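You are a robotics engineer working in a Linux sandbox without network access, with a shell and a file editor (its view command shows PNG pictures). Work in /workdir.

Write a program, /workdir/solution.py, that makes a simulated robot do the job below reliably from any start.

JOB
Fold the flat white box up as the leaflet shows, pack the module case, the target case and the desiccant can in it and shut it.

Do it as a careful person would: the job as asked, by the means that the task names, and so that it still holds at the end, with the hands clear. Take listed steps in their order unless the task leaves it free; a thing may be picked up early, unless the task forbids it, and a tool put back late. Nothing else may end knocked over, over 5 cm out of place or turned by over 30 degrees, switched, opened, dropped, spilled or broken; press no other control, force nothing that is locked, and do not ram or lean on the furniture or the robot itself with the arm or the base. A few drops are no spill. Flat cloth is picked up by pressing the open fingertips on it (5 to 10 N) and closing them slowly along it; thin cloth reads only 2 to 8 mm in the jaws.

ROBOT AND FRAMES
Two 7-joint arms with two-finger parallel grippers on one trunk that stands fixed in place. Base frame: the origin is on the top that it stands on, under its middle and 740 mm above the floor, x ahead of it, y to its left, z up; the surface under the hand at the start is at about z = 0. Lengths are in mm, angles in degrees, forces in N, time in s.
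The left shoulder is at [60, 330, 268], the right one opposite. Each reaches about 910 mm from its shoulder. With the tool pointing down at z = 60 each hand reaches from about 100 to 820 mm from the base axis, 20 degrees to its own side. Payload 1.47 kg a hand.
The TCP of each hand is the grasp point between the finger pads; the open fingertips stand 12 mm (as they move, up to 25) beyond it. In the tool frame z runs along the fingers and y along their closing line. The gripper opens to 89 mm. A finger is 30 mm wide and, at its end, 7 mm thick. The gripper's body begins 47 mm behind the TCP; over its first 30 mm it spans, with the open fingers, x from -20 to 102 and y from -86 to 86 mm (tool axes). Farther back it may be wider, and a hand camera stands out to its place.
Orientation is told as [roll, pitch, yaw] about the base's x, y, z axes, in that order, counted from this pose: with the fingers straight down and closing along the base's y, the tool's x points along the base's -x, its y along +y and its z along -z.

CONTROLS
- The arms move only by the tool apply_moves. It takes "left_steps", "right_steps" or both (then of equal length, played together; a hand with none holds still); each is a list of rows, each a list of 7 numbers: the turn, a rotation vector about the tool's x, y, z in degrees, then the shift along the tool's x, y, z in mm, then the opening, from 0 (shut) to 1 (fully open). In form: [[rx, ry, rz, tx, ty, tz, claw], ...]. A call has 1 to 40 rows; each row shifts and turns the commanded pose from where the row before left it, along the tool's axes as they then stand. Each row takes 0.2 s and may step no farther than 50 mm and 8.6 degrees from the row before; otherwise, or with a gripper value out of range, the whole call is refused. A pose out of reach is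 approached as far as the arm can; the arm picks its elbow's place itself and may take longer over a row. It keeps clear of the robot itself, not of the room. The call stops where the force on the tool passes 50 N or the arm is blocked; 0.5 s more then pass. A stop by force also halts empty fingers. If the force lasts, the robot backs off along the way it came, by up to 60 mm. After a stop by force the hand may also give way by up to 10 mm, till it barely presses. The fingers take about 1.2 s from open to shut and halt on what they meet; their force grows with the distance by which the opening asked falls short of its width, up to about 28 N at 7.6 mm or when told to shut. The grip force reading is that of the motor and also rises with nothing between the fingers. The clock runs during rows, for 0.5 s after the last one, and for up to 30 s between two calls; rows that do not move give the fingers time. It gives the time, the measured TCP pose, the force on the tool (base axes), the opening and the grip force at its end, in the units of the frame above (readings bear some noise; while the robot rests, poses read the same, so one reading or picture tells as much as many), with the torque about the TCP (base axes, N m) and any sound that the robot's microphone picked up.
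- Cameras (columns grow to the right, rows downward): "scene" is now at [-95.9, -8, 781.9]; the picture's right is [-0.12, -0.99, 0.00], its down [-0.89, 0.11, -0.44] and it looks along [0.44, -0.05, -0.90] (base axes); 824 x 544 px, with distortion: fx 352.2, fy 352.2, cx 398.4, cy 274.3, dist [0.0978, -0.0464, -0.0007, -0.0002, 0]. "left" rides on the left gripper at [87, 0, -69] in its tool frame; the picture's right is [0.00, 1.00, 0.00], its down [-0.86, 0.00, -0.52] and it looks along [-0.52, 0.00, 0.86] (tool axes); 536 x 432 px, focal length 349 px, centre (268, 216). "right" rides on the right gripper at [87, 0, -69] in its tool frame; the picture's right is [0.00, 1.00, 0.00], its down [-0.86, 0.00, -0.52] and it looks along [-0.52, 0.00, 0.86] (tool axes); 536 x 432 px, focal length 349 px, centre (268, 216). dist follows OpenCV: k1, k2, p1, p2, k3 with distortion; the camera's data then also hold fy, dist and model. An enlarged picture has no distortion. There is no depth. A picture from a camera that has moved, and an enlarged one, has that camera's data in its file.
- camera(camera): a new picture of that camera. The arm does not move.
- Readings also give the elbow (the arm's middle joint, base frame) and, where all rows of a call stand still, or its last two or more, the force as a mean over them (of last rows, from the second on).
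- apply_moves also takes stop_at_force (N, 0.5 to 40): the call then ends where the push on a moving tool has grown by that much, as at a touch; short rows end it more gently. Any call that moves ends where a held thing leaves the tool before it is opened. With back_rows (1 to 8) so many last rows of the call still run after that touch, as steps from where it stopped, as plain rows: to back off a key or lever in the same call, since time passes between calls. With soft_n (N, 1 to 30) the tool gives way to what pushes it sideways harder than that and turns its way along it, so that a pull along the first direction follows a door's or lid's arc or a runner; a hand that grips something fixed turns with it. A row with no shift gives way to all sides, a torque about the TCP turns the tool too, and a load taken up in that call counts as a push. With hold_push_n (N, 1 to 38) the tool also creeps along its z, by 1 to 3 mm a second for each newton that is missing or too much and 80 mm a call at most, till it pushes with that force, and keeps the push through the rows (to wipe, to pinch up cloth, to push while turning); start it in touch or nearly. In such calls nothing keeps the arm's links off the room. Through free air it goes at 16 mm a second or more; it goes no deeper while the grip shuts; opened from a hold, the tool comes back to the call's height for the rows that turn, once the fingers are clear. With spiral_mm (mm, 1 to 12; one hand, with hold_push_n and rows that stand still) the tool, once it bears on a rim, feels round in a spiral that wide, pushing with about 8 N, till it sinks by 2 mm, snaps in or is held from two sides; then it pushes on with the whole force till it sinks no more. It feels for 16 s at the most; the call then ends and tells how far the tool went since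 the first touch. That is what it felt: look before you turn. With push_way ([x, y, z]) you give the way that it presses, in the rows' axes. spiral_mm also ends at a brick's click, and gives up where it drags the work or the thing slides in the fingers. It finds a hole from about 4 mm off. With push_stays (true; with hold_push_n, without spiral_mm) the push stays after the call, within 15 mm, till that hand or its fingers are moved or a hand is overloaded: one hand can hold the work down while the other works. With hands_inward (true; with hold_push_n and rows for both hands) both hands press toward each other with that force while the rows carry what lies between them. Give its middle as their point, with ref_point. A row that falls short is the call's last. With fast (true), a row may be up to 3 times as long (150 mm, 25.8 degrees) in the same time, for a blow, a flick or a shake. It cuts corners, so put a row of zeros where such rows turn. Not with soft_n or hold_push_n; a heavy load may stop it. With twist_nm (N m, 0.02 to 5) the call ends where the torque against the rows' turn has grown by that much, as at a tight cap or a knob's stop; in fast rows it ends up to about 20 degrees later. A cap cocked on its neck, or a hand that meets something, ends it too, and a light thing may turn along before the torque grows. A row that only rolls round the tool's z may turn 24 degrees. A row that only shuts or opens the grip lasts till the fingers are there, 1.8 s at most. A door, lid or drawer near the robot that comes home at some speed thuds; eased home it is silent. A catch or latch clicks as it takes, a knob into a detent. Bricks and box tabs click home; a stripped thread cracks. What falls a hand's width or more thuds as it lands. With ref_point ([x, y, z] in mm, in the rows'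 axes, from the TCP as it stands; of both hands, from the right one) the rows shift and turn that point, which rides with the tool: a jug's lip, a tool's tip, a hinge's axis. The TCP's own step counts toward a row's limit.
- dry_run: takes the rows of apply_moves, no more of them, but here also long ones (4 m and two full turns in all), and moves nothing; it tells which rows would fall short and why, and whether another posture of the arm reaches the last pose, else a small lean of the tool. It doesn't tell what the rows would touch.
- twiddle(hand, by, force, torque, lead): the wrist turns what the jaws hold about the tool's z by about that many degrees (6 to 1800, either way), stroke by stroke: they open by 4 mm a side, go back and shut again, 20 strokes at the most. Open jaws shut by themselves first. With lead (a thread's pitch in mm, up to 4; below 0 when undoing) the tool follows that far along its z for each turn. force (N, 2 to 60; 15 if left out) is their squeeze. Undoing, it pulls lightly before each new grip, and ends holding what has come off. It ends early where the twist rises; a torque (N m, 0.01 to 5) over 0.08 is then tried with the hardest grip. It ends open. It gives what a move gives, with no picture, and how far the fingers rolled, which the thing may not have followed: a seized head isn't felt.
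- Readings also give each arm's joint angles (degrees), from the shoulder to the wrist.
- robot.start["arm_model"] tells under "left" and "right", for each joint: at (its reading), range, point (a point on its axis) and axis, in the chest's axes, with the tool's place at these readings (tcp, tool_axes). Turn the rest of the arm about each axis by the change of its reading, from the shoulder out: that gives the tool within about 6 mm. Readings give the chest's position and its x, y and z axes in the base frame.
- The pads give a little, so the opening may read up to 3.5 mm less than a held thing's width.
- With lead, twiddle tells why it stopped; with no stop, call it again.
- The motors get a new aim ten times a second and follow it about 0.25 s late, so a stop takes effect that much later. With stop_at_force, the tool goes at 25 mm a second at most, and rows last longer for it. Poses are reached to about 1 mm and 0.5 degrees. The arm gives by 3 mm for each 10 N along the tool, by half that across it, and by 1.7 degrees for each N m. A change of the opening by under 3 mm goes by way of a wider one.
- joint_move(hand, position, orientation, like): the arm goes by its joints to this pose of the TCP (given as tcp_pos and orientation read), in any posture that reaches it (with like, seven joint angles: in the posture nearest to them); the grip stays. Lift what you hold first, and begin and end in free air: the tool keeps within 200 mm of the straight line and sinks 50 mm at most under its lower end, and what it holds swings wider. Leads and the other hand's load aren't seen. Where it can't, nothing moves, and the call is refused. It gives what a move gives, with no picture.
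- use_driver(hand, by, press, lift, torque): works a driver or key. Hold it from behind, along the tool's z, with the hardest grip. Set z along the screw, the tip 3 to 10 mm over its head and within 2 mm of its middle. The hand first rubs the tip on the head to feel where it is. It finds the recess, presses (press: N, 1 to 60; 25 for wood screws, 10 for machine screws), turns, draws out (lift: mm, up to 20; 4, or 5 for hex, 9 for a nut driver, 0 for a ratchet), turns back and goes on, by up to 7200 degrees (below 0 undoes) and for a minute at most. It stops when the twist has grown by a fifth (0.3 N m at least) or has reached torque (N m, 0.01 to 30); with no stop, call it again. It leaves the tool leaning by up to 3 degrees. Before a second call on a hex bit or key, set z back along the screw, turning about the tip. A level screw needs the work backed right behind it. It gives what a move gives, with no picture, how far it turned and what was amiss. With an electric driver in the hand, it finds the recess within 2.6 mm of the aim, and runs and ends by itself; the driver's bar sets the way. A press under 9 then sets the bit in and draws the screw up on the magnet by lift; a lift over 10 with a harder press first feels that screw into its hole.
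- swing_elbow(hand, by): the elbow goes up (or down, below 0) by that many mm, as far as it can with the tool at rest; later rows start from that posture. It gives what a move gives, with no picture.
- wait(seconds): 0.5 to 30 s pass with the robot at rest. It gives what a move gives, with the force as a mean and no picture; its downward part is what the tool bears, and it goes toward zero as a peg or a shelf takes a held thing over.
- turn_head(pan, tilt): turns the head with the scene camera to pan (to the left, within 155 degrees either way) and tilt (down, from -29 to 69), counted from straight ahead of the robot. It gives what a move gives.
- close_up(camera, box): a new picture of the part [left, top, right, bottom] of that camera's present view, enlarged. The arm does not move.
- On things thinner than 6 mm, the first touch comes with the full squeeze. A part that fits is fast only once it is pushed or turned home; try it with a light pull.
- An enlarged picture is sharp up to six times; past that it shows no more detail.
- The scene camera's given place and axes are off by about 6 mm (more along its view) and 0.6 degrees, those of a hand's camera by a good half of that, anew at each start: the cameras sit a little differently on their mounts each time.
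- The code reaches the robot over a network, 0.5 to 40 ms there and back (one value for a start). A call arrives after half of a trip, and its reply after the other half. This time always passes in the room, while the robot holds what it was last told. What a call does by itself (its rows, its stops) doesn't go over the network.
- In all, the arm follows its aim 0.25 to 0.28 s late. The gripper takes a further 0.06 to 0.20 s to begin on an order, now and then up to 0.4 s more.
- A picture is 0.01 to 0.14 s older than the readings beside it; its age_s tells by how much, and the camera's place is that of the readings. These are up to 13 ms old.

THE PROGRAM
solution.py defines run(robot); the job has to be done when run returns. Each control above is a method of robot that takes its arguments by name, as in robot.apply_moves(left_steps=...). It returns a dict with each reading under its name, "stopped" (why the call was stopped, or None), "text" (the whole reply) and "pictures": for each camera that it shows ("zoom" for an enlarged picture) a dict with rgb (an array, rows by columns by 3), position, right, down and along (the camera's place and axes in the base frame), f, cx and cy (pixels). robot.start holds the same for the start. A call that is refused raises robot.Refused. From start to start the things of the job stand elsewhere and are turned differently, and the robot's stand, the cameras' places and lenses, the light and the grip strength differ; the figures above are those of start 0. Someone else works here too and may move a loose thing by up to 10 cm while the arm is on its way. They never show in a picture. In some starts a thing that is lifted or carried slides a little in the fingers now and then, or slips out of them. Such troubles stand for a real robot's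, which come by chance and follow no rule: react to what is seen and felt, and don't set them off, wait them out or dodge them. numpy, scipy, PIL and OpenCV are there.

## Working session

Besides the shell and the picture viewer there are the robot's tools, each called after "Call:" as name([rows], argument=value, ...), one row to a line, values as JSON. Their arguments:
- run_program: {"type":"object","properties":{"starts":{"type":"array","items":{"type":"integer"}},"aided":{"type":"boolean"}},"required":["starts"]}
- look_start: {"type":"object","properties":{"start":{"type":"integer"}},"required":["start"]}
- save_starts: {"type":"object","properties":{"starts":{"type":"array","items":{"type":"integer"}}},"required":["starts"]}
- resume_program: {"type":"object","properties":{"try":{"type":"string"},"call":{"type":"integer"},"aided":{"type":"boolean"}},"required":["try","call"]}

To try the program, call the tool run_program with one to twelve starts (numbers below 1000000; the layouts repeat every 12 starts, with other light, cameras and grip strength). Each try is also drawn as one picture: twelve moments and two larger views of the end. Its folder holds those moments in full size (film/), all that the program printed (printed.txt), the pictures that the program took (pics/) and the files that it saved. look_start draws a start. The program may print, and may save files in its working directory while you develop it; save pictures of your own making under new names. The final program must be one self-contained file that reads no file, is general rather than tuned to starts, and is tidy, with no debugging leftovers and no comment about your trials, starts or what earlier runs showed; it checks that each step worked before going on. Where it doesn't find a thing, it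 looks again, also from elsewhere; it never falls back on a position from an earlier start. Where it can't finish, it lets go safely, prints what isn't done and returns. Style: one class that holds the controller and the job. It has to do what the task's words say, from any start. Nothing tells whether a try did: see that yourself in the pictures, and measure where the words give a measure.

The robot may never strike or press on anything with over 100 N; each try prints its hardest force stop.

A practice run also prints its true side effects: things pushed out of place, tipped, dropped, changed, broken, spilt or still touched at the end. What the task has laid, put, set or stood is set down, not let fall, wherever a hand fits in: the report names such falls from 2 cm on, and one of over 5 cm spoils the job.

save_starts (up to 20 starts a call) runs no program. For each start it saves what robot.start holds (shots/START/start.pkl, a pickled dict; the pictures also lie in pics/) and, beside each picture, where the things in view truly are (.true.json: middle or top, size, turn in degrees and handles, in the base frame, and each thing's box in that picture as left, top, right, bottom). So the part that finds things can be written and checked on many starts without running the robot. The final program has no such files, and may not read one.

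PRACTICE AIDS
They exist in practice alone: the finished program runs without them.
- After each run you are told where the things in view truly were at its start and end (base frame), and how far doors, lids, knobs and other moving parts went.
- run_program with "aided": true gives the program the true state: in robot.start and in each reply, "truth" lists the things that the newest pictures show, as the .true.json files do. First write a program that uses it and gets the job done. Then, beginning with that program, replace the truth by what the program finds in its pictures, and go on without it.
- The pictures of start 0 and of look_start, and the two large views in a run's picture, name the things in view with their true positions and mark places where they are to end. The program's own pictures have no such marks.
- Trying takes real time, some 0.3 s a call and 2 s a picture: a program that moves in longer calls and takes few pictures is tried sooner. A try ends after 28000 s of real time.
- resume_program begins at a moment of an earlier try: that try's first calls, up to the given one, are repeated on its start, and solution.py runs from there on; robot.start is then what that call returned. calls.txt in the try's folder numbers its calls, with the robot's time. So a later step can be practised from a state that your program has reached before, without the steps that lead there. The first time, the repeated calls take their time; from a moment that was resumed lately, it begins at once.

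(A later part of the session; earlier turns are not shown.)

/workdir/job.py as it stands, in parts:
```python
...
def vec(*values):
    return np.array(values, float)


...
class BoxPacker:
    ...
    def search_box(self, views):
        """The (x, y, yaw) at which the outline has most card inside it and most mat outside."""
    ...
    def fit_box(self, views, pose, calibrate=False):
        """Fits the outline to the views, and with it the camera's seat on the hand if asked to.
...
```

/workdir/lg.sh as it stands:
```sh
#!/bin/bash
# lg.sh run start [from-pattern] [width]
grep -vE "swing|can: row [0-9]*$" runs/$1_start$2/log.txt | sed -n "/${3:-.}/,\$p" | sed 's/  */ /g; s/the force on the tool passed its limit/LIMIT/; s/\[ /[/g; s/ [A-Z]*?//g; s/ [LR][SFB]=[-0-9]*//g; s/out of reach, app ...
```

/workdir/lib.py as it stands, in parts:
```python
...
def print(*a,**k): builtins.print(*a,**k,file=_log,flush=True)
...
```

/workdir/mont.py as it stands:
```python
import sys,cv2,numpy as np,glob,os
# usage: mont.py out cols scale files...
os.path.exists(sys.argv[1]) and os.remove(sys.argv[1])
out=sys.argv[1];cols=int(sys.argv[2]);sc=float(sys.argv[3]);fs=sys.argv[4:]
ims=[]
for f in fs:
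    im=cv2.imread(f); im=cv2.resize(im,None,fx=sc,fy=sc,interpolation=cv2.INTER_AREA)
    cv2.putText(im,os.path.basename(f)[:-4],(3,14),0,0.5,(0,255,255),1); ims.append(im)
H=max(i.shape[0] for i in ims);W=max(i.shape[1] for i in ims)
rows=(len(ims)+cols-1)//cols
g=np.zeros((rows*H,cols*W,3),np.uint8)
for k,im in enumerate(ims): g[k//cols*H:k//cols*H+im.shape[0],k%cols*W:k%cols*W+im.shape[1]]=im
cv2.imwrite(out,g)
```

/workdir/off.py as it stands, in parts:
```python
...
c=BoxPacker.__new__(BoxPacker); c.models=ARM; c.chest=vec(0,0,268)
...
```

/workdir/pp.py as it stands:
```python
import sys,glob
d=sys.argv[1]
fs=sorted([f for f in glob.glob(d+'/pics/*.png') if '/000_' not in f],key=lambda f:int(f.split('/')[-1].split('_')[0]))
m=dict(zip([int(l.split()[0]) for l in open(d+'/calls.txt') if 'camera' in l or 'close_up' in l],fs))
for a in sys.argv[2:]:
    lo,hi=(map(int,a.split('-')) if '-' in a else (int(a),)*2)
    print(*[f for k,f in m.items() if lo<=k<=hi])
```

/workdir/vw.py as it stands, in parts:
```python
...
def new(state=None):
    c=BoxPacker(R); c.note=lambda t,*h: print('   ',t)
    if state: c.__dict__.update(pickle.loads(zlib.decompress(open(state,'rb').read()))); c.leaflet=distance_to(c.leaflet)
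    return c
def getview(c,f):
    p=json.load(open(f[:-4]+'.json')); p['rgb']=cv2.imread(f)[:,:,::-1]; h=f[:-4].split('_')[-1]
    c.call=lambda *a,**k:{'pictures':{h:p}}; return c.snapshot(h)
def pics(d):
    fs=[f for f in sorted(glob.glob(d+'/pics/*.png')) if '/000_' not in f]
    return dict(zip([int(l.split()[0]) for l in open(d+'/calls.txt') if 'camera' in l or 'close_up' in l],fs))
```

```bash
cd /workdir && ./lg.sh 062 47 "STEP lift_front" 170 | head -150
```

```text
[281 454s] STEP lift_front () | WT=72 IW=3 [237, 15, 1] 0.0 0
[281 454s] pin 0 [24] l at[20.4 26.1 2.7] F[-1. 2.9 23.9] w0.0 | WT=72 IW=3 [237, 15, 1] 0.0 0
[286 461s] pinched the inner wall r at[0.5 -120.3 15.2] F[-0.3 1.6 -0.4] w3.2 | WT=84 IW=4 [237, 15, 1] 0.0 0
[287 464s] raise r at[-0.4 -88.2 53.8] F[5.5 -2.5 -8. ] w3.2 l at[20.1 25.6 3.6] F[-2.8 3.7 26.2] w0.0 | FW=72 WT=36 IW=-2 [236, 14, 3] -1.0 1
[291 470s] raised | FW=38 WT=58 [236, 14, 1] -1.0 0
[291 470s] STEP lock_front () | FW=38 WT=58 [236, 14, 1] -1.0 0
[293 473s] pin 2 [22, 21, 24] l at[20. 25.5 2.7] F[-1.3 1.3 24.4] w0.0 | FW=38 WT=58 [236, 14, 1] -1.0 0
[297 481s] bent l at[20. 25.5 2.7] F[-1.1 1.8 24.2] w0.0 r at[-1. -93.8 24.5] F[-0.7 -8.1 2.1] w0.0 | FW=93 WT=59 IW=2 [236, 14, 1] -1.0 0
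[299 489s] after r at[-0.7 -118.8 14.8] F[0.4 0.6 0.2] w0.0 | FW=54 WT=64 IW=2 [236, 14, 1] -1.0 0
[305 494s] front True False | FW=53 WT=64 IW=2 [236, 14, 1] -1.0 0
[305 494s] pin 0 [26] l at[20.1 25.6 2.7] F[-1.2 0.8 25.6] w0.0 | FW=53 WT=64 IW=2 [236, 14, 1] -1.0 0
[310 504s] bent l at[20.2 25.6 2.7] F[-1.5 0.7 24. ] w0.0 r at[2.2 -92.9 23.5] F[1.2 -9.9 4.5] w0.2 | FW=95 WT=59 IW=2 [237, 14, 1] -1.0 0
[312 512s] after r at[3.6 -118.3 14.1] F[0.1 -0.5 0.3] w0.2 | FW=54 WT=65 IW=2 [237, 15, 1] -1.0 0
[318 516s] front True True | FW=54 WT=65 IW=2 [237, 14, 1] -1.0 0
[328 532s] first l at[-3.8 83.1 36.7] F[-0.4 -0.1 -0.3] w88.9 | FW=54 WT=65 IW=2 [237, 14, 2] -1.0 0
[329 534s] second l at[-0. 82.6 31.3] F[-0.3 0.5 2.8] w80.5 | FW=54 WT=65 IW=2 [237, 14, 2] -1.0 0
[330 535s] held l at[0.4 82.4 30.3] F[-0.5 0.4 2.3] w80.5 | FW=54 WT=65 IW=2 [237, 14, 2] -1.0 0
[332 542s] rolling r at[20.2 -65.5 34.7] F[-6.1 -3.8 23.9] w35.1 | FW=90 WT=88 IW=9 [237, 15, 1] -1.0 0
[334 547s] pinched the rolled wall r at[21.4 -72.5 10.3] F[4.3 -7.4 12.7] w33.8 | FW=89 WT=97 IW=4 [237, 15, 2] -1.0 0
[334 547s] TROUBLE the rolled wall is not between the fingers l at[1. 82.2 26.1] F[0.7 1.1 4.5] w82.2 r at[21.4 -72.5 10.3] F[4.3 -7.4 12.7] w33.8 | FW=89 WT=97 IW=4 [237
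[349 568s] located [235.5 16.4 -0.5] 1.00 | WT=71 IW=4 [237, 15, 2] 0.0 0
[364 587s] pin 5 [-1, 4, 10, 16, 24, 24] l at[21.6 23.5 3. ] F[-3.5 2.3 23.9] w0.0 | FW=55 WT=71 IW=4 [237, 15, 1] 0.0 0
[371 598s] bent l at[21.6 23.6 3.1] F[-0.1 -0.2 17.9] w0.0 r at[0.4 -93.8 25.5] F[1.2 -10.8 2.7] w0.0 | FW=96 WT=62 IW=4 [237, 15, 1] 0.0 0
[373 606s] after r at[1.7 -119.1 15.7] F[0.3 -0.2 0.5] w0.0 | FW=56 WT=61 IW=3 [237, 16, 1] -1.0 0
[379 610s] front True False | FW=56 WT=61 IW=3 [237, 16, 1] -1.0 0
[380 612s] pin 1 [18, 25] l at[21.7 23.9 3. ] F[-2.8 0.8 24.8] w0.0 | FW=56 WT=61 IW=3 [237, 16, 1] -1.0 0
[385 622s] bent l at[21.8 23.9 3. ] F[-2.1 1.2 24.7] w0.0 r at[1.5 -93.6 23.2] F[0.5 -10.2 3.8] w0.0 | FW=96 WT=58 IW=3 [237, 16, 1] -1.0 0
[387 630s] after r at[0.7 -118.7 15.3] F[-0.1 0.5 -0.3] w0.0 | FW=55 WT=62 IW=3 [237, 16, 1] -1.0 0
[393 634s] front True False | FW=55 WT=62 IW=3 [237, 16, 1] -1.0 0
[405 651s] first l at[-4.5 83.4 36.9] F[0.8 -0.3 1.2] w88.8 | FW=55 WT=62 IW=3 [237, 16, 2] -1.0 0
[406 653s] second l at[-0.4 83.9 31.4] F[1.3 0.7 2.7] w79.5 | FW=55 WT=62 IW=3 [237, 16, 2] -1.0 0
[407 654s] held l at[-0.2 83.7 30.4] F[-0.6 -0.2 2.9] w79.5 | FW=55 WT=62 IW=3 [237, 16, 2] -1.0 0
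[409 662s] rolling r at[20.4 -67.8 29.2] F[-0.6 -6.6 8.7] w29.0 | FW=91 WT=99 IW=18 [237, 17, 2] 0.0 0
[411 667s] pinched the rolled wall r at[20.1 -71.2 10.5] F[-0.2 -3.8 5. ] w22.8 | FW=90 WT=98 IW=57 [238, 17, 2] 0.0 0
[428 688s] pin 7 [2, 7, 16, 18, 28, 27, 24, 30] l at[20.1 26.2 2.9] F[-0.8 0.9 29.8] w0.0 | FW=89 WT=90 IW=70 [238, 19, 1] 0.0 0
[433 693s] pull 2 r at[20.7 -76.7 11.1] F[1.3 7.8 -3.2] w9.3 | FW=90 WT=71 IW=109 [238, 18, 1] 0.0 0
 <435> heard: click, click
[446 709s] located [236.9 18.8 -0.5] 1.00 | WT=82 IW=97 [238, 18, 2] 0.0 0
[446 709s] STEP crease_back () | WT=82 IW=97 [238, 18, 2] 0.0 0
[453 718s] pinched the front wall r at[-1. -78.3 10. ] F[0.5 1.1 -0.8] w9.4 | FW=89 WT=82 IW=98 [238, 19, 2] 0.0 0
[454 721s] slid r at[-1.1 -76.6 10. ] F[1. 1.9 2.2] w9.4 | FW=89 WT=83 IW=98 [250, -67, 2] 0.0 0
[455 728s] tipped r at[-1.7 4.5 142.5] F[0.5 0.6 2.7] w9.8 | FW=91 WT=83 IW=98 BW=57 [249, -30, 72] -1.0 58
[457 737s] back r at[-0.9 -75.6 9.8] F[-2.4 -0.9 8.8] w9.4 | FW=90 WT=84 IW=97 BW=23 [250, -66, 2] 0.0 0
[459 739s] STEP fold_wing (1,) | FW=89 WT=84 IW=95 BW=23 [250, -67, 2] 0.0 0
[463 743s] located [249.5 -67.4 -0.1] 0.92 | FW=89 WT=84 IW=95 BW=22 [250, -67, 2] 0.0 0
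[473 753s] pin 2 [18, 25, 27] r at[3.1 10.7 2.8] F[-3.5 -3.5 26.7] w0.0 | FW=89 WT=84 IW=95 BW=23 [250, -66, 1] 0.0 0
[475 753s] pin 0 [27] r at[3.1 10.7 2.8] F[-3.5 -3.5 26.7] w0.0 | FW=89 WT=84 IW=95 BW=23 [250, -66, 1] 0.0 0
[482 771s] fetched l at[44.4 62.7 207.3] F[-0.1 0.6 0. ] w50.1 | FW=89 WT=84 IW=95 BW=84 LID=7 [250, -66, 1] 0.0 0
[485 777s] pinched the wing l at[105.9 86.5 160.4] F[0.4 0.8 -0.1] w2.8 | FW=89 WT=84 IW=95 BW=85 [251, -66, 1] 0.0 0
[486 782s] twist l at[79.1 64.7 160.7] F[2.5 -0.1 -2. ] w3.3 | FW=89 WT=84 IW=95 BW=85 RW=99 [251, -66, 1] 0.0 0
[491 791s] pin 1 [22, 26] r at[3.7 11.3 2.9] F[-0.3 -2.2 26.4] w0.0 | FW=89 WT=84 IW=95 BW=38 RW=56 [250, -66, 1] 0.0 0
[495 802s] fetched l at[43.1 60.8 209.3] F[-0.2 0.3 -0.5] w50.2 | FW=89 WT=84 IW=95 BW=85 RW=56 [250, -66, 1] 0.0 0
[498 808s] round l at[96.3 91.6 160.7] F[0.5 0.3 -0.1] w36.4 | FW=89 WT=84 IW=95 BW=85 RW=56 [251, -66, 1] 0.0 0
[499 810s] round l at[91. 89.6 161.8] F[4.8 1. 1. ] w20.7 | FW=89 WT=84 IW=95 BW=86 RW=69 [250, -66, 1] 0.0 0
[500 811s] round l at[87.7 84.1 161.5] F[9.8 -0.1 -2.5] w22.9 | FW=89 WT=84 IW=95 BW=87 RW=106 [250, -65, 2] 0.0 0
[501 813s] round l at[75.4 78.2 162.3] F[5.6 -0.2 -1. ] w23.4 | FW=89 WT=84 IW=95 BW=86 RW=136 [250, -65, 1] 0.0 0
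[502 815s] round l at[67. 76.2 161.9] F[3.4 0.6 -0.1] w23.4 | FW=89 WT=84 IW=95 BW=85 LID=6 RW=137 [250, -65, 1] 0.0 0
[504 822s] pinched the doubled wing l at[70.2 82.6 160.3] F[-1.5 1.2 0.5] w7.0 | FW=89 WT=84 IW=95 BW=86 LID=6 RW=172 [250, -65, 1] 0.0 0
[511 837s] STEP fold_wing (-1,) | FW=89 WT=84 IW=95 BW=37 [251, -65, 2] 0.0 0
[515 841s] located [250. -65.6 -0.4] 0.90 | FW=89 WT=84 IW=95 BW=37 RW=103 [251, -65, 2] 0.0 0
[532 860s] pin 9 [4, 24, 21, 33, 22, 22, 18, 16, 34, 29] r at[-0.7 12.1 2.8] F[-1.6 -1.3 28.8] w0.0 | FW=89 WT=84 IW=95 BW=37 [251, -64, 1] 0.0 0
[534 860s] pin 0 [29] r at[-0.7 12.1 2.8] F[-1.6 -1.3 28.8] w0.0 | FW=89 WT=84 IW=95 BW=37 [251, -64, 1] 0.0 0
[538 871s] fetched l at[46.2 62.6 209.3] F[-0.5 0.4 0.5] w50.5 | FW=89 WT=84 IW=95 BW=84 RW=103 [251, -64, 1] -1.0 0
[541 878s] pinched the wing l at[-103.6 86.7 162.1] F[0.7 0.8 1. ] w2.8 | FW=89 WT=84 IW=95 BW=85 [251, -64, 1] -1.0 0
[542 883s] twist l at[-77.2 64.1 161.9] F[0.2 0.6 2.4] w3.2 | FW=89 WT=84 IW=95 BW=86 LW=100 [251, -64, 1] 0.0 0
[546 891s] pin 0 [28] r at[-0.5 12.3 2.8] F[-0.9 -0.8 28. ] w0.0 | FW=89 WT=84 IW=95 BW=38 LW=56 [251, -64, 1] 0.0 0
[551 903s] fetched l at[42.4 60.1 209.4] F[0.2 0. 0.2] w50.4 | FW=89 WT=84 IW=95 BW=85 RW=103 [251, -64, 1] 0.0 0
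[554 911s] round l at[-97.9 92.9 162.6] F[1.2 0.8 0.3] w36.3 | FW=89 WT=84 IW=95 BW=85 LW=56 [251, -64, 1] 0.0 0
[555 912s] round l at[-92.4 89.6 162.9] F[-0.9 -0.1 0.5] w22.5 | FW=89 WT=84 IW=95 BW=86 LW=57 [251, -64, 1] 0.0 0
[556 914s] round l at[-88.9 81.9 162.2] F[-5.8 0.8 3.1] w22.8 | FW=89 WT=84 IW=95 BW=85 LW=94 [252, -64, 1] -1.0 0
[557 916s] round l at[-79.3 77.9 161.7] F[-5.9 1.3 -0.1] w22.8 | FW=89 WT=84 IW=95 BW=85 LW=127 [252, -64, 1] -1.0 0
[558 918s] round l at[-69.3 77.2 161.7] F[-3.7 0.2 -0.6] w23.7 | FW=89 WT=84 IW=95 BW=85 LID=6 LW=137 [252, -64, 1] -1.0 0
[560 921s] pinched the doubled wing l at[-73.6 81.3 162.7] F[3.1 1.9 0.1] w5.8 | FW=89 WT=84 IW=95 BW=86 LID=5 LW=172 [252, -64, 1] -1.0 0
[568 938s] STEP bend_flap () | FW=89 WT=84 IW=95 BW=37 [251, -64, 2] 0.0 0
[572 942s] located [250.9 -64.5 -0.4] 0.96 | FW=89 WT=84 IW=95 BW=37 LW=101 RW=103 [251, -64, 2] 0.0 0
[586 958s] pin 6 [6, 15, 30, 22, 19, 17, 25] r at[0.2 7.5 2.9] F[-1.2 -2.3 25.2] w0.0 | FW=89 WT=84 IW=95 BW=37 [251, -64, 1] 0.0 0
[588 958s] pin 0 [25] r at[0.2 7.5 2.9] F[-1.2 -2.3 25.2] w0.0 | FW=89 WT=84 IW=95 BW=37 [251, -64, 1] 0.0 0
[592 968s] fetched l at[44.6 61.6 207. ] F[-0.1 -0.3 -0.7] w49.7 | FW=89 WT=84 IW=95 BW=84 RW=103 [252, -64, 1] 0.0 0
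[595 973s] pinched the flap l at[28.8 86.6 198.6] F[0.7 0.4 0.1] w2.8 | FW=89 WT=84 IW=95 BW=84 LID=6 [252, -64, 1] 0.0 0
[596 977s] flap l at[29.9 243. 106.1] F[-2.4 4.2 4.8] w2.8 | FW=89 WT=84 IW=95 BW=31 RW=103 FL=102 [252, -64, 1] -1.0 0
[604 991s] STEP pack () | FW=89 WT=84 IW=95 BW=42 FL=58 [252, -64, 2] -1.0 0
[610 997s] pinched the front wall r at[2.4 -81. 24.8] F[-0. 0.4 0.7] w9.9 | FW=89 WT=85 IW=96 BW=41 FL=58 [251, -67, 2] 0.0 0
[611 1000s] slid r at[1.1 -79.6 24.7] F[-0.6 0.3 0.4] w9.9 | FW=89 WT=85 IW=96 BW=41 RW=103 FL=58 [254, -1, 2] 0.0 0
[617 1006s] located [254. -1.2 0.4] 0.78 | FW=89 WT=85 IW=94 BW=41 LW=101 RW=103 FL=58 [254, -1, 2] 1.0 0
[617 1006s] approach module case [458.8 -548.4 173.5] [25. 180. 0.] | FW=89 WT=85 IW=94 BW=41 LW=101 RW=103 FL=58 [254, -1, 2] 1.0 0
[617 1006s] approach module case [458.8 -548.4 173.5] [25. 180. 0.] | FW=89 WT=85 IW=94 BW=41 LW=101 RW=103 FL=58 [254, -1, 2] 1.0 0
[627 1024s] pinched the module case r at[203. -549. 7.5] F[0.7 -0.1 -0.7] w52.0 | WT=85 BW=41 LW=101 RW=103 FL=58 [254, -1, 2] 1.0 0
[641 1037s] ends [44 50 51 52 53] | FW=89 WT=85 IW=94 BW=41 LW=101 FL=58 [254, -1, 2] 1.0 0
[645 1044s] set r at[-37.6 4.2 13.6] F[0.3 -0.2 0.6] w52.0 | FW=89 WT=85 IW=94 BW=41 LW=101 FL=58 [254, -1, 2] 1.0 0
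[651 1051s] located [253.8 -1.2 0.5] 0.89 | FW=89 WT=85 IW=94 BW=41 LW=101 RW=103 FL=58 [254, -1, 2] 1.0 0
[651 1051s] module case at [-38.3 3.6] 90 | FW=89 WT=85 IW=94 BW=41 LW=101 RW=103 FL=58 [254, -1, 2] 1.0 0
[651 1051s] approach target case [153. -498.5 146.5] [14. 0. 10.] | FW=89 WT=85 IW=94 BW=41 LW=101 RW=103 FL=58 [254, -1, 2] 1.0 0
[651 1051s] approach target case [153. -498.5 146.5] [14. 0. 10.] | FW=89 WT=85 IW=94 BW=41 LW=101 RW=103 FL=58 [254, -1, 2] 1.0 0
[661 1068s] pinched the target case r at[-101.3 -495.8 8.1] F[0. 0.4 -0.4] w47.8 | BW=41 LW=101 RW=103 FL=58 [254, -1, 2] 1.0 0
[674 1082s] ends [30 31 32 33] | FW=89 WT=85 IW=94 BW=41 FL=58 [254, -1, 2] 1.0 0
[679 1090s] set r at[37.8 -22.1 10.9] F[0.2 0.2 0.1] w47.8 | FW=89 WT=85 IW=94 BW=41 FL=58 [254, -1, 2] 1.0 0
[687 1098s] located [253.7 -1.5 0.5] 0.85 | WT=85 IW=94 BW=41 LW=101 RW=103 FL=58 [254, -1, 2] 1.0 0
[687 1098s] module case at [-38.7 3.5] 90 | WT=85 IW=94 BW=41 LW=101 RW=103 FL=58 [254, -1, 2] 1.0 0
[687 1098s] target case at [36.8 -20.9] 90 | WT=85 IW=94 BW=41 LW=101 RW=103 FL=58 [254, -1, 2] 1.0 0
[687 1098s] approach desiccant can [472.3 -303.1 89.7] [24. 345. 10.] | WT=85 IW=94 BW=41 LW=101 RW=103 FL=58 [254, -1, 2] 1.0 0
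[687 1098s] approach desiccant can [472.3 -303.1 89.7] [24. 345. 10.] | WT=85 IW=94 BW=41 LW=101 RW=103 FL=58 [254, -1, 2] 1.0 0
[697 1114s] pinched the desiccant can r at[217.8 -304.6 6.8] F[0.3 0.3 -0.2] w28.1 | FW=89 WT=85 BW=41 LW=101 RW=103 FL=58 [254, -1, 2] 1.0 0
[710 1126s] ends [51 52 53 54 55] | FW=89 WT=85 IW=94 BW=41 RW=103 FL=58 [254, -1, 2] 1.0 0
[715 1134s] set r at[37.2 44.2 9.8] F[0. 0. 0.3] w28.1 | FW=89 WT=85 IW=94 BW=41 RW=103 FL=58 [254, -1, 2] 0.0 0
[723 1143s] located [253.7 -1.2 0.5] 0.75 | WT=85 IW=94 BW=41 LW=101 RW=103 FL=58 [254, -1, 2] 0.0 0
[723 1143s] module case at [-38.3 3.5] 90 | WT=85 IW=94 BW=41 LW=101 RW=103 FL=58 [254, -1, 2] 0.0 0
[723 1143s] target case at [37.3 -20.9] 90 | WT=85 IW=94 BW=41 LW=101 RW=103 FL=58 [254, -1, 2] 0.0 0
[723 1143s] desiccant can at [37.7 40.8] 90 | WT=85 IW=94 BW=41 LW=101 RW=103 FL=58 [254, -1, 2] 0.0 0
[723 1143s] STEP shut () | WT=85 IW=94 BW=41 LW=101 RW=103 FL=58 [254, -1, 2] 0.0 0
[727 1146s] located [254. -1.1 0.5] 0.77 | WT=85 IW=94 BW=41 LW=101 RW=103 FL=58 [254, -1, 2] 0.0 0
[727 1146s] module case at [-38.1 3.5] 90 | WT=85 IW=94 BW=41 LW=101 RW=103 FL=58 [254, -1, 2] 0.0 0
[727 1146s] target case at [36.6 -20.8] 90 | WT=85 IW=94 BW=41 LW=101 RW=103 FL=58 [254, -1, 2] 0.0 0
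[727 1146s] desiccant can at [37.3 40.5] 62 | WT=85 IW=94 BW=41 LW=101 RW=103 FL=58 [254, -1, 2] 0.0 0
[736 1156s] pinched the front wall r at[-0.1 -77.5 26.5] F[0.2 -1. -0.4] w9.7 | FW=89 WT=85 IW=96 BW=41 FL=58 [254, 0, 2] 0.0 0
[737 1157s] slid r at[0. -77.8 26.8] F[0.4 0.5 -0.4] w9.7 | FW=89 WT=85 IW=96 BW=41 FL=58 [255, 1, 2] 0.0 0
[741 1166s] upright l at[44.7 102.8 171.6] F[0.3 1. 0.2] w0.0 | FW=89 WT=85 IW=96 BW=82 LID=6 LW=101 RW=103 FL=58 [256, 1, 2] 0.0 0
[742 1169s] broken l at[44.8 29.2 154.9] F[0.3 2. 0.3] w0.0 | FW=89 WT=85 IW=96 BW=89 LID=27 LW=101 RW=103 FL=58 [255, 1, 2] 0.0 0
[752 1182s] stop r at[15.6 -97.5 15.4] F[1.6 0.6 -0.2] w0.2 | FW=89 WT=85 IW=94 BW=89 LID=27 LW=101 RW=103 FL=58 [256, 1, 2] 0.0 0
[753 1183s] over l at[30.4 10.5 143.5] F[-0.2 0.4 -0.5] w0.0 | FW=89 WT=85 IW=94 BW=89 LID=36 LW=101 RW=103 FL=58 [256, 1, 2] 0.0 0
[754 1184s] over l at[24.3 -2.6 133.9] F[0.3 1.1 0.6] w0.0 | FW=89 WT=85 IW=94 BW=89 LID=43 LW=101 RW=103 FL=58 [256, 1, 2] 0.0 0
[755 1186s] over l at[17.8 -13.5 121.3] F[0. 0.9 1.3] w0.0 | FW=89 WT=85 IW=94 BW=89 LID=51 LW=101 RW=103 FL=58 [256, 1, 2] 0.0 0
[757 1191s] backed l at[-0.9 43.5 45.6] F[-0.5 1.2 1.2] w88.7 | FW=89 WT=85 IW=94 BW=91 LID=77 LW=101 FL=58 [255, 0, 2] 0.0 0
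[759 1195s] guide r at[14.9 -90.9 47.6] F[-1.4 -2.6 -0.3] w0.2 l at[-0.4 44.3 48. ] F[-1.1 3.7 4.8] w89.5 | FW=89 WT=85 IW=94 BW=86 LID=79 LW=101 RW=103 FL=83 [256, 0, 2]
[760 1197s] guide r at[15. -79.5 47.5] F[-0.6 -3.2 0.2] w0.2 l at[-0.4 44.4 46.7] F[-1.3 3.1 1.9] w89.5 | FW=89 WT=85 IW=94 BW=85 LID=81 LW=101 RW=103 FL=104 [256, 0, 2] 
[761 1198s] tuck r at[14.4 -80.2 46.8] F[0.3 -3.6 -0.1] w0.2 l at[-0.4 42.5 45. ] F[-0.5 5.2 5.2] w89.9 | FW=89 WT=85 IW=94 BW=87 LID=82 LW=101 RW=103 FL=108 [256, 0, 2] 
[762 1199s] tuck r at[14.4 -80.9 46.1] F[0.4 -5.7 -0.3] w0.2 l at[0.4 42.1 43.5] F[-3.6 5.3 5.6] w89.9 | FW=89 WT=85 IW=94 BW=87 LID=84 LW=101 RW=103 FL=109 [256, 0, 2] 0
[763 1200s] tuck r at[14. -81.8 45.7] F[0.3 -6.6 0.4] w0.2 l at[0.8 41.8 42.6] F[-0.7 6.7 7.2] w90.4 | FW=89 WT=85 IW=94 BW=87 LID=85 LW=101 FL=107 [256, 0, 2] 0.0 0
[764 1201s] off r at[13.9 -84.2 46.2] F[-1.2 -5.3 0.2] w0.2 l at[0.9 41.7 42.2] F[-0.1 5.7 5.7] w90.1 | FW=89 WT=85 IW=94 BW=87 LID=86 LW=101 RW=103 FL=97 [256, 0, 2] 0.0
[765 1202s] off r at[14.9 -86.5 48.3] F[-0.1 -0.3 0.2] w0.2 l at[0.7 42. 41.3] F[1.3 3.1 2.9] w90.1 | FW=89 WT=85 IW=94 BW=87 LID=86 LW=101 RW=103 FL=90 [256, 0, 2] 0.0 0
[766 1204s] off r at[14.9 -100.6 48.4] F[-0.7 0. 0.2] w0.2 l at[0.7 41.8 41.1] F[1.1 3. 3.7] w90.1 | FW=89 WT=85 IW=94 BW=87 LID=86 LW=101 RW=103 FL=90 [256, 0, 2] 0.0 0
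 <768> stopped in row 5 (left hand): the held thing left the tool; the commanded pose is now the measured one
[769 1208s] second r at[16. -54.4 53.6] F[0.8 1. 0.8] w0.2 l at[0.1 41.8 39.7] F[-0.1 0.9 0.9] w88.8 | FW=89 WT=85 IW=94 BW=86 LID=90 LW=101 RW=103 FL=88 [256, 0, 2] 0.0 
[771 1212s] down r at[15.4 -54.5 44.5] F[-0.4 1.5 1.7] w0.2 | FW=89 WT=85 IW=94 BW=87 LID=93 RW=102 FL=86 [256, 0, 2] 0.0 0
[784 1232s] located [255.7 -0.7 -0.3] 0.99 | FW=89 WT=85 IW=94 BW=87 LID=93 RW=102 FL=86 [256, 0, 2] 0.0 0
[793 1242s] shut [np.True_, np.True_] True | FW=89 WT=85 IW=94 BW=87 LID=93 RW=102 FL=86 [256, 0, 2] 0.0 0
END 793
```

```bash
cd /workdir && grep -n "swing" runs/062_start47/log.txt | sed -n '/<4[5-9]/,$p' | cut -c1-170 | head; ls runs/062_start37/film; head -3 runs/062_start37/calls.txt | cut -c1-200; sed -n 459,460p runs/062_start37/calls.txt | cut -c1-300
```

```text
22:  <45> swing right 58 [226.2 -24.2 211.1] [33.9, -24.9, 25.1, 141.7, 11.8, 61.8, 51.4] by 30 from J3 33.5 1.0s [0.2 0.2 0.2]
24:  <49> swing right 55 [232.5 -15.5 210. ] [33.3, -22.6, 25.6, 140.0, 11.0, 61.1, 88.0] by 27 from J3 31.8 0.9s [ 0.1  0.  -0.2]
26:  <51> swing right 51 [231.   -5.7 209.5] [32.3, -21.2, 27.7, 138.8, 11.0, 60.6, 133.1] by 27 from J3 34.2 1.0s [-0.1 -0.4  0.1]
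33:  <61> swing right 30 [142.7 -18.4  50. ] [42.2, -9.9, 36.9, 162.2, 6.5, 22.0, 126.6] by 22 from J3 37.2 0.9s [ 0.7 -0.4 -0.2]
36:  <74> swing left 31 [305.5 102.3  75.4] [-2.7, -13.3, 48.2, 155.5, 17.0, 34.4, -22.7] by 4 from J3 48.2 0.8s [0.  0.4 0. ]
45:  <98> swing right 17 [230.8  67.2 298.4] [44.9, -9.5, 20.1, 114.9, 3.4, 74.3, 64.0] by 20 from J3 20.2 0.9s [ 0.2 -0.3  0.2]
52:  <123> swing left 101 [333.1 232.6 193.5] [-30.6, -48.1, 44.0, 151.3, 32.7, 71.0, 66.1]
53:  <124> swing left 178 [253.  136.3 211.7] [-17.9, -64.2, 47.8, 150.2, 42.2, 85.6, 93.6]
54:  <125> swing left 14 [253.1 136.7 212.1] [13.4, -44.8, 26.9, 153.0, 20.2, 69.8, 115.8] by 86 from J3 47.8 1.3s [0.1 0.4 0.4]
69:  <206> swing left 151 [116.7 106.1  79.9] [21.6, -47.3, 62.9, 164.1, 44.3, 61.7, 87.4]
00_0s.png
01_33s.png
02_67s.png
03_91s.png
04_142s.png
05_200s.png
06_278s.png
07_389s.png
08_535s.png
09_628s.png
10_738s.png
11_849s.png
1 1.0 s apply_moves
2 5.0 s joint_move
3 6.9 s apply_moves
459 740.1 s apply_moves
460 741.3 s apply_moves
```

View /workdir/runs/062_start37/film.png

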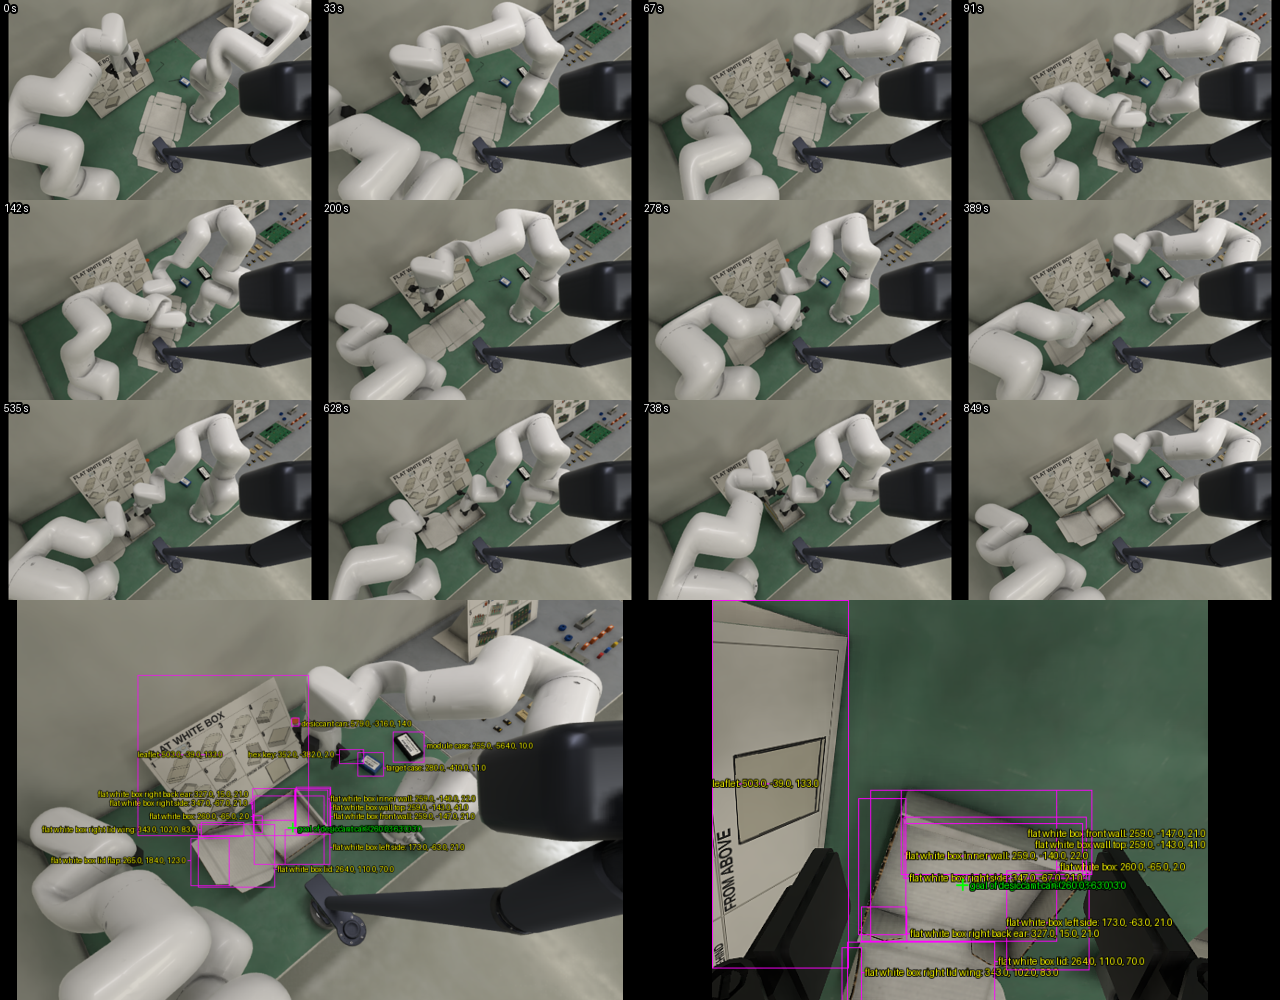

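```bash
cd /workdir && ./lg.sh 062 36 "STEP crease_roll" 190 | head -42; grep swing runs/062_start36/log.txt | tail -12 | cut -c1-150; grep -h "work \[" runs/062_start*/log.txt | cut -c1-40
```

```text
[289 474s] STEP crease_roll () | [221, 23, 2] 0.0 0
[292 478s] pin 3 [13, 21, 21, 25] l at[27.1 26.2 3.2] F[-1.5 2.9 24.7] w0.0 | [221, 23, 1] 0.0 0
[297 486s] squeeze -1.0 3.5 10.2 r at[24.7 -172.3 -0.1] F[4.6 -10.2 -0.7] w0.0 l at[27.1 26.1 3.2] F[-2.8 3.5 25.9] w0.0 | [221, 23, 1] 0.0 0
[298 488s] squeeze -2.3 4.5 13.5 r at[24.6 -172. -0.1] F[4.8 -13.5 3.4] w0.0 l at[27.1 26.2 3.2] F[-1.3 3.4 25. ] w0.0 | [221, 23, 1] 0.0 0
[299 492s] lifted r at[24.2 -143.2 42.5] F[-1.9 -7. 9.1] w0.0 l at[27.1 26.5 3.1] F[-0.6 4.3 24.7] w0.0 | WT=54 IW=15 [221, 23, 1] 0.0 0
[300 494s] rest r at[24.2 -176.7 39.5] F[0.3 0.9 -0.4] w0.0 | WT=24 [221, 23, 1] 0.0 0
[303 502s] low r at[27.1 -121.6 11.8] F[2.1 -7.5 1.3] w0.0 | FW=7 WT=122 IW=8 [221, 24, 1] 0.0 0
[305 509s] STEP lift_front () | WT=70 IW=3 [221, 24, 1] 0.0 0
[305 509s] pin 0 [25] l at[27.1 26.5 3.1] F[-1.4 3.9 25. ] w0.0 | WT=70 IW=3 [221, 24, 1] 0.0 0
[310 515s] pinched the inner wall r at[3.6 -120.1 14.1] F[1.2 -3.7 -0.2] w2.8 | WT=87 IW=2 [221, 23, 1] 0.0 0
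[311 519s] raise r at[4.1 -86. 54.1] F[1.2 -2.8 -8.1] w2.8 l at[27.3 26.3 3.8] F[-1.5 4.3 28.6] w0.0 | FW=75 WT=32 IW=-2 [221, 23, 3] 0.0 1
 <314> stopped in row 1 (left hand): LIMIT at 50 N 
[314 524s] TROUBLE the right hand was held up: stopped in row 1 (left hand): the force on the tool passed its l at[27. 26. 4.2] F[-1.6 1. 4. ] w0.0 r at[4.7 -98. 51. ] F[-0.5 -0.2 0. ] w45.7
[329 543s] located [219.3 24.4 0. ] 0.99 | IW=2 [221, 23, 2] 0.0 0
[344 563s] pin 5 [2, 7, 12, 16, 26, 23] l at[26.3 25.3 2.8] F[-2.7 1.3 23.2] w0.0 | FW=40 WT=54 IW=2 [221, 23, 1] 0.0 0
[352 572s] pinched the inner wall r at[-0.3 -119.3 15.9] F[0.6 0.6 2.2] w3.3 | FW=21 WT=67 IW=2 [221, 23, 1] 0.0 0
[353 575s] raise r at[0. -89.2 50.1] F[4. -2.7 -10.4] w3.3 l at[26.5 24.8 6. ] F[-5.3 2.2 33.7] w0.0 | FW=78 WT=26 BW=4 [221, 23, 6] 0.0 3
 <356> stopped in row 1 (left hand): LIMIT at 50 N 
[356 580s] TROUBLE the right hand was held up: stopped in row 1 (left hand): the force on the tool passed its l at[25.7 26. 3.9] F[-1.5 0.8 3.2] w0.0 r at[0.1 -99.6 44.5] F[0.2 1.1 -0.3] w46
[370 599s] located [219.1 23.9 -0.2] 1.00 | [221, 23, 2] 0.0 0
[385 619s] pin 5 [3, 8, 13, 19, 22, 27] l at[25.1 25.6 2.9] F[-2. 3.2 26.8] w0.0 | FW=43 WT=50 [221, 23, 1] 0.0 0
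[393 627s] pinched the inner wall r at[0.8 -119.8 15.6] F[-0.6 4.2 -0.2] w3.1 | FW=21 WT=66 IW=3 [221, 22, 1] 0.0 0
[394 631s] raise r at[0.4 -88. 50.5] F[0.3 -1.5 -11.4] w2.7 l at[25.1 24.3 6. ] F[-4.7 3.4 36.8] w0.0 | FW=80 WT=23 BW=4 [221, 21, 6] 0.0 3
 <397> stopped in row 1 (left hand): LIMIT at 50 N 
[397 636s] TROUBLE the right hand was held up: stopped in row 1 (left hand): the force on the tool passed its l at[24.6 25.8 3.9] F[-2. 0.9 5.1] w0.0 r at[1.7 -98.1 50. ] F[0. -0.8 0.3] w48.
END 406
  <118> swing right 35 [237.6 136.7  94.5] [44.9, 20.2, 22.3, 115.6, 2.0, 50.4, -28.7] by 22 from J3 22.4 0.9s [ 0.  -0.5 -0.2]
  <159> swing left 71 [326.1 237.1 191.2] [-24.6, -47.1, 38.9, 153.7, 29.7, 68.8, 68.7]
  <160> swing left 154 [238.5 144.1 208.1] [-12.1, -64.4, 44.8, 153.1, 39.6, 84.6, 96.3]
  <161> swing left 20 [238.6 144.  208.3] [13.4, -49.0, 27.5, 155.3, 21.9, 71.8, 114.7] by 73 from J3 44.8 1.3s [ 0.1 -0.1  0.2]
  <243> swing left 166 [103.7 117.8  77. ] [25.0, -52.6, 63.1, 166.5, 48.1, 65.5, 87.9]
  <244> swing left 21 [102.8 117.3  77.4] [52.4, -33.0, 32.1, 169.4, 20.6, 50.4, 109.7] by 78 from J3 63.1 1.3s [-0.9 -0.5  0.4]
  <274> swing right 45 [100.7 -69.1  76.4] [56.3, -19.1, 27.9, 161.0, 10.2, 45.6, 119.0] by 27 from J3 36.8 1.0s [0.5 0.1 0.3]
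  <280> swing right 28 [213.8 -76.7  73.8] [41.1, -14.8, 20.1, 159.8, 4.7, 38.0, 113.2] by 21 from J3 20.1 0.9s [ 0.1 -0.1  0. ]
  <319> swing left 95 [321.4 330.6 178.7] [0.1, -40.5, -0.3, 159.7, 0.1, 61.0, 64.8]
  <321> swing left 8 [319.6 330.2 180.1] [-24.2, -44.7, 22.7, 159.4, 17.7, 63.9, 49.4]
  <327> swing right 4 [273.4  82.3 299.6] [40.7, -3.2, 21.3, 108.5, 1.4, 74.4, 61.5] by 20 from J3 21.3 0.8s [ 0.2 -0.4 -0.4]
  <368> swing right 7 [275.1  82.7 300.7] [40.5, -2.9, 21.5, 108.0, 1.0, 74.7, 61.9] by 20 from J3 21.5 0.8s [ 0.  -0.3 -0.7]
[53 60s] work [220.  24.   0.] |  RF? FW
[51 56s] work [244.  16.   0.] |  LW? RW
[53 60s] work [244.  16.   0.] |  LF? RF
[52 60s] work [244.  16.   0.] |  LW? RW
[53 59s] work [244.  16.   0.] |  LID? L
[53 61s] work [244.  16.   0.] |  LB? LI
[53 62s] work [244.  16.   0.] |  LF? LW
[53 60s] work [244.  16.   0.] |  LF? RF
[53 59s] work [244.  16.   0.] |  RF? WT
[53 60s] work [240.  16.   0.] |  LID? L
[53 58s] work [240.  20.   0.] |  LF? RF
[53 60s] work [236.  16.   0.] |  LW? RW
```

```bash
cd /workdir && ./lg.sh 062 45 . 150 | head -42; python3 pp.py runs/062_start45 95-133
```

```text
[0 0s] STEP survey () | [177, 50, 2] 47.0 0
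[53 60s] calibrated right [178. 49.5 46.7] 0.70 [-2.4 -2.3 -0.1 -0.1 0.3 0.3] | [177, 50, 2] 47.0 0
[53 60s] STEP clear_space () | [177, 50, 2] 47.0 0
[53 60s] work [240. 16. 0.] | [177, 50, 2] 47.0 0
[53 60s] STEP fold_sides () | [177, 50, 2] 47.0 0
[53 60s] stance 29 side 1 lifter left [90. 0. 0. -30. 86.6 30.1] | [177, 50, 2] 47.0 0
[74 95s] pin 5 [3, 6, 12, 17, 25, 29] r at[-62.7 -29.8 3.6] F[-7.3 -4. 29.1] w0.0 | [177, 50, 2] 47.0 0
[83 107s] squeeze -1.0 0.9 5.1 l at[131.6 -30.2 -0.2] F[5.1 -0.4 2.5] w0.0 r at[-62.6 -29.6 3.4] F[-7.1 -3. 28.2] w0.0 | [177, 51, 2] 47.0 0
[84 109s] squeeze -4.5 3.5 10.7 l at[130.8 -30.1 0.1] F[10.7 -1.2 0.4] w0.0 r at[-62.6 -29.6 3.4] F[-7.9 -2.8 27.2] w0.0 | [177, 51, 2] 47.0 0
[85 111s] squeeze -7.2 5.8 16.7 l at[130.4 -30.1 0.1] F[16.7 -0.2 2.8] w0.0 r at[-62.6 -29.6 3.4] F[-6.2 -2.6 26.9] w0.0 | [177, 51, 2] 47.0 0
[86 116s] lifted l at[90.5 -30. 39. ] F[4. 4.3 11.3] w0.0 r at[-62.9 -29.4 3.4] F[-7.7 -3.2 27.1] w0.0 | [177, 50, 1] 47.0 0
[87 118s] rest l at[139.8 -30. 34. ] F[0. 0.8 0.3] w0.0 | [177, 51, 2] 47.0 0
[89 124s] bent l at[78.1 -29.9 15.8] F[8.1 0.4 3.3] w0.0 r at[-62.6 -29.4 3.4] F[-7.2 -2.5 28.1] w0.0 | [177, 51, 2] 47.0 0
[91 138s] after l at[115.4 -30. 20.6] F[0.4 0.2 -0.2] w0.0 | [177, 51, 2] 47.0 0
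[108 163s] located [66.8 136.4 -132.8] 0.26 | [177, 51, 2] 47.0 0
[118 175s] located [67.1 136.3 -132.8] 0.26 | [177, 51, 2] 47.0 0
[127 186s] located [67.2 136.3 -132.8] 0.27 | [177, 51, 2] 47.0 0
[133 194s] TROUBLE the box was not found l at[-374.7 54.6 314.9] F[0. 0. 0.5] w0.0 r at[148.4 595.8 327. ] F[0.3 0.4 -1.5] w86.6 | [177, 51, 2] 47.0 0
[148 217s] located [66.9 136. -132.8] 0.27 | [177, 51, 2] 47.0 0
[155 226s] located [66.9 136.1 -132.8] 0.26 | [177, 51, 2] 47.0 0
[164 236s] located [66.9 136.5 -132.8] 0.27 | [177, 51, 2] 47.0 0
[170 244s] TROUBLE the box was not found l at[-373.2 54.4 315. ] F[-0.1 0.1 0.4] w0.1 r at[148.7 593.4 326.9] F[0.6 -0.2 0.5] w86.6 | [177, 51, 2] 47.
[184 267s] located [66.8 136. -132.8] 0.26 | [177, 51, 2] 47.0 0
[191 276s] located [67. 136.3 -132.8] 0.26 | [177, 51, 2] 47.0 0
[200 287s] located [67. 136.1 -132.8] 0.27 | [177, 51, 2] 47.0 0
[206 295s] TROUBLE the box was not found l at[-373.6 54.2 315.2] F[0. -0.5 -0.2] w0.0 r at[149.2 594. 326.6] F[-0.4 0.9 -0.1] w86.6 | [177, 51, 2] 47.
END 214
runs/062_start45/pics/132_right.png runs/062_start45/pics/139_right.png runs/062_start45/pics/143_right.png runs/062_start45/pics/148_right.png runs/062_start45/pics/153_right.png runs/062_start45/pics/160_right.png
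```

```bash
cd /workdir && python3 mont.py /tmp/m.png 3 0.7 runs/062_start45/pics/{132,139,143,148,153,160}_right.png; cat vw.py; cat off.py
```

```text
from off import *
from see0 import truth,dif
import glob,json,pickle,zlib
class R: start={'arm_model':ARM,'chest position':[0,0,268],**{h+k:v for h in HANDS for k,v in (('_tcp_pos',[0,0,0]),('_orientation',[0,0,0]),('_width',89))}}
def new(state=None):
    c=BoxPacker(R); c.note=lambda t,*h: print('   ',t)
    if state: c.__dict__.update(pickle.loads(zlib.decompress(open(state,'rb').read()))); c.leaflet=distance_to(c.leaflet)
    return c
def getview(c,f):
    p=json.load(open(f[:-4]+'.json')); p['rgb']=cv2.imread(f)[:,:,::-1]; h=f[:-4].split('_')[-1]
    c.call=lambda *a,**k:{'pictures':{h:p}}; return c.snapshot(h)
def pics(d):
    fs=[f for f in sorted(glob.glob(d+'/pics/*.png')) if '/000_' not in f]
    return dict(zip([int(l.split()[0]) for l in open(d+'/calls.txt') if 'camera' in l or 'close_up' in l],fs))
import re,numpy as np
exec(open('job.py').read())
np.set_printoptions(precision=1,suppress=True,linewidth=170)
ARM=eval(re.search(r'^ARM=(.*)$',open('dev.py').read(),re.M)[1])
c=BoxPacker.__new__(BoxPacker); c.models=ARM; c.chest=vec(0,0,268)
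def elbow(h,w):
    j=c.posture(h,w[0],w[1]); return c.chain(h,j)[2][3],j
```

View /tmp/m.png

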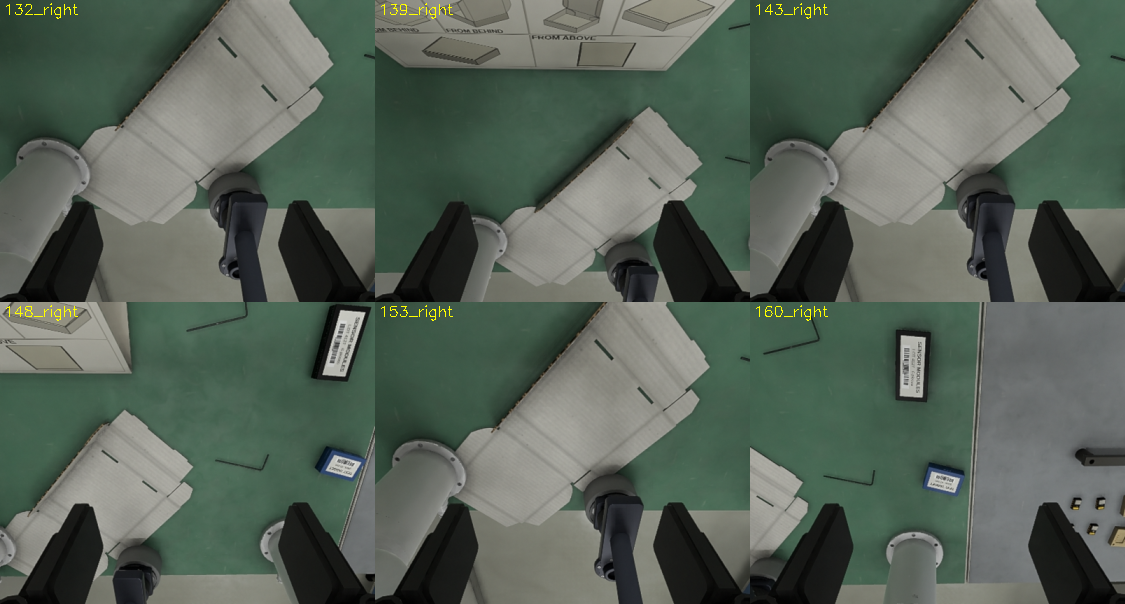

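```bash
cd /workdir && ls runs/062_start45/state*; cat > /tmp/t1.py <<'E'
from vw import *
d='runs/062_start45'; c=new(d+'/state_214.z'); P=pics(d)
for n in sorted(P):
    if 95<n<135:
        v=getview(c,P[n]); print(n,c.search_box([v]),c.fit_box([v],vec(177,51,47)),c.fit_box([v],c.search_box([v])))
E
PYTHONPATH=. timeout 200 python3 /tmp/t1.py; for d in runs/06[02]_start*; do grep -h -E "located|calibrated" $d/log.txt | sed 's/.*\] \([01]\.[0-9][0-9]\) .*/\1/' | sort | head -3 | tr '\n' ' '; echo -n "| "; done
```

```text
runs/062_start45/state_0.z
runs/062_start45/state_214.z
runs/062_start45/state_53.z
0.72 0.79 0.83 | 0.75 0.77 0.78 | 0.75 0.80 0.81 | 0.72 0.73 0.92 | 0.77 0.86 0.89 | 0.77 0.79 0.79 | 0.62 0.64 0.66 | 0.80 0.81 0.88 | 0.51 0.56 0.70 | 0.69 0.72 0.73 | 0.66 0.66 0.71 | 0.70 0.79 0.84 | 0.75 0.81 0.81 | 0.70 0.70 0.71 | 0.80 0.88 0.91 | 0.64 0.69 0.69 | 0.77 0.81 0.82 | 0.61 0.75 0.80 | 0.69 0.73 0.75 | 0.56 0.58 0.64 | 0.26 0.26 0.26 | 0.68 0.69 0.73 | 0.71 0.75 0.77 | Traceback (most recent call last):
  File "/tmp/t1.py", line 1, in <module>
    from vw import *
  File "/workdir/vw.py", line 1, in <module>
    from off import *
  File "/workdir/off.py", line 2, in <module>
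    exec(open('job.py').read())
    ~~~~^^^^^^^^^^^^^^^^^^^^^^^
  File "<string>", line 5, in <module>
ModuleNotFoundError: No module named 'cv2'
```

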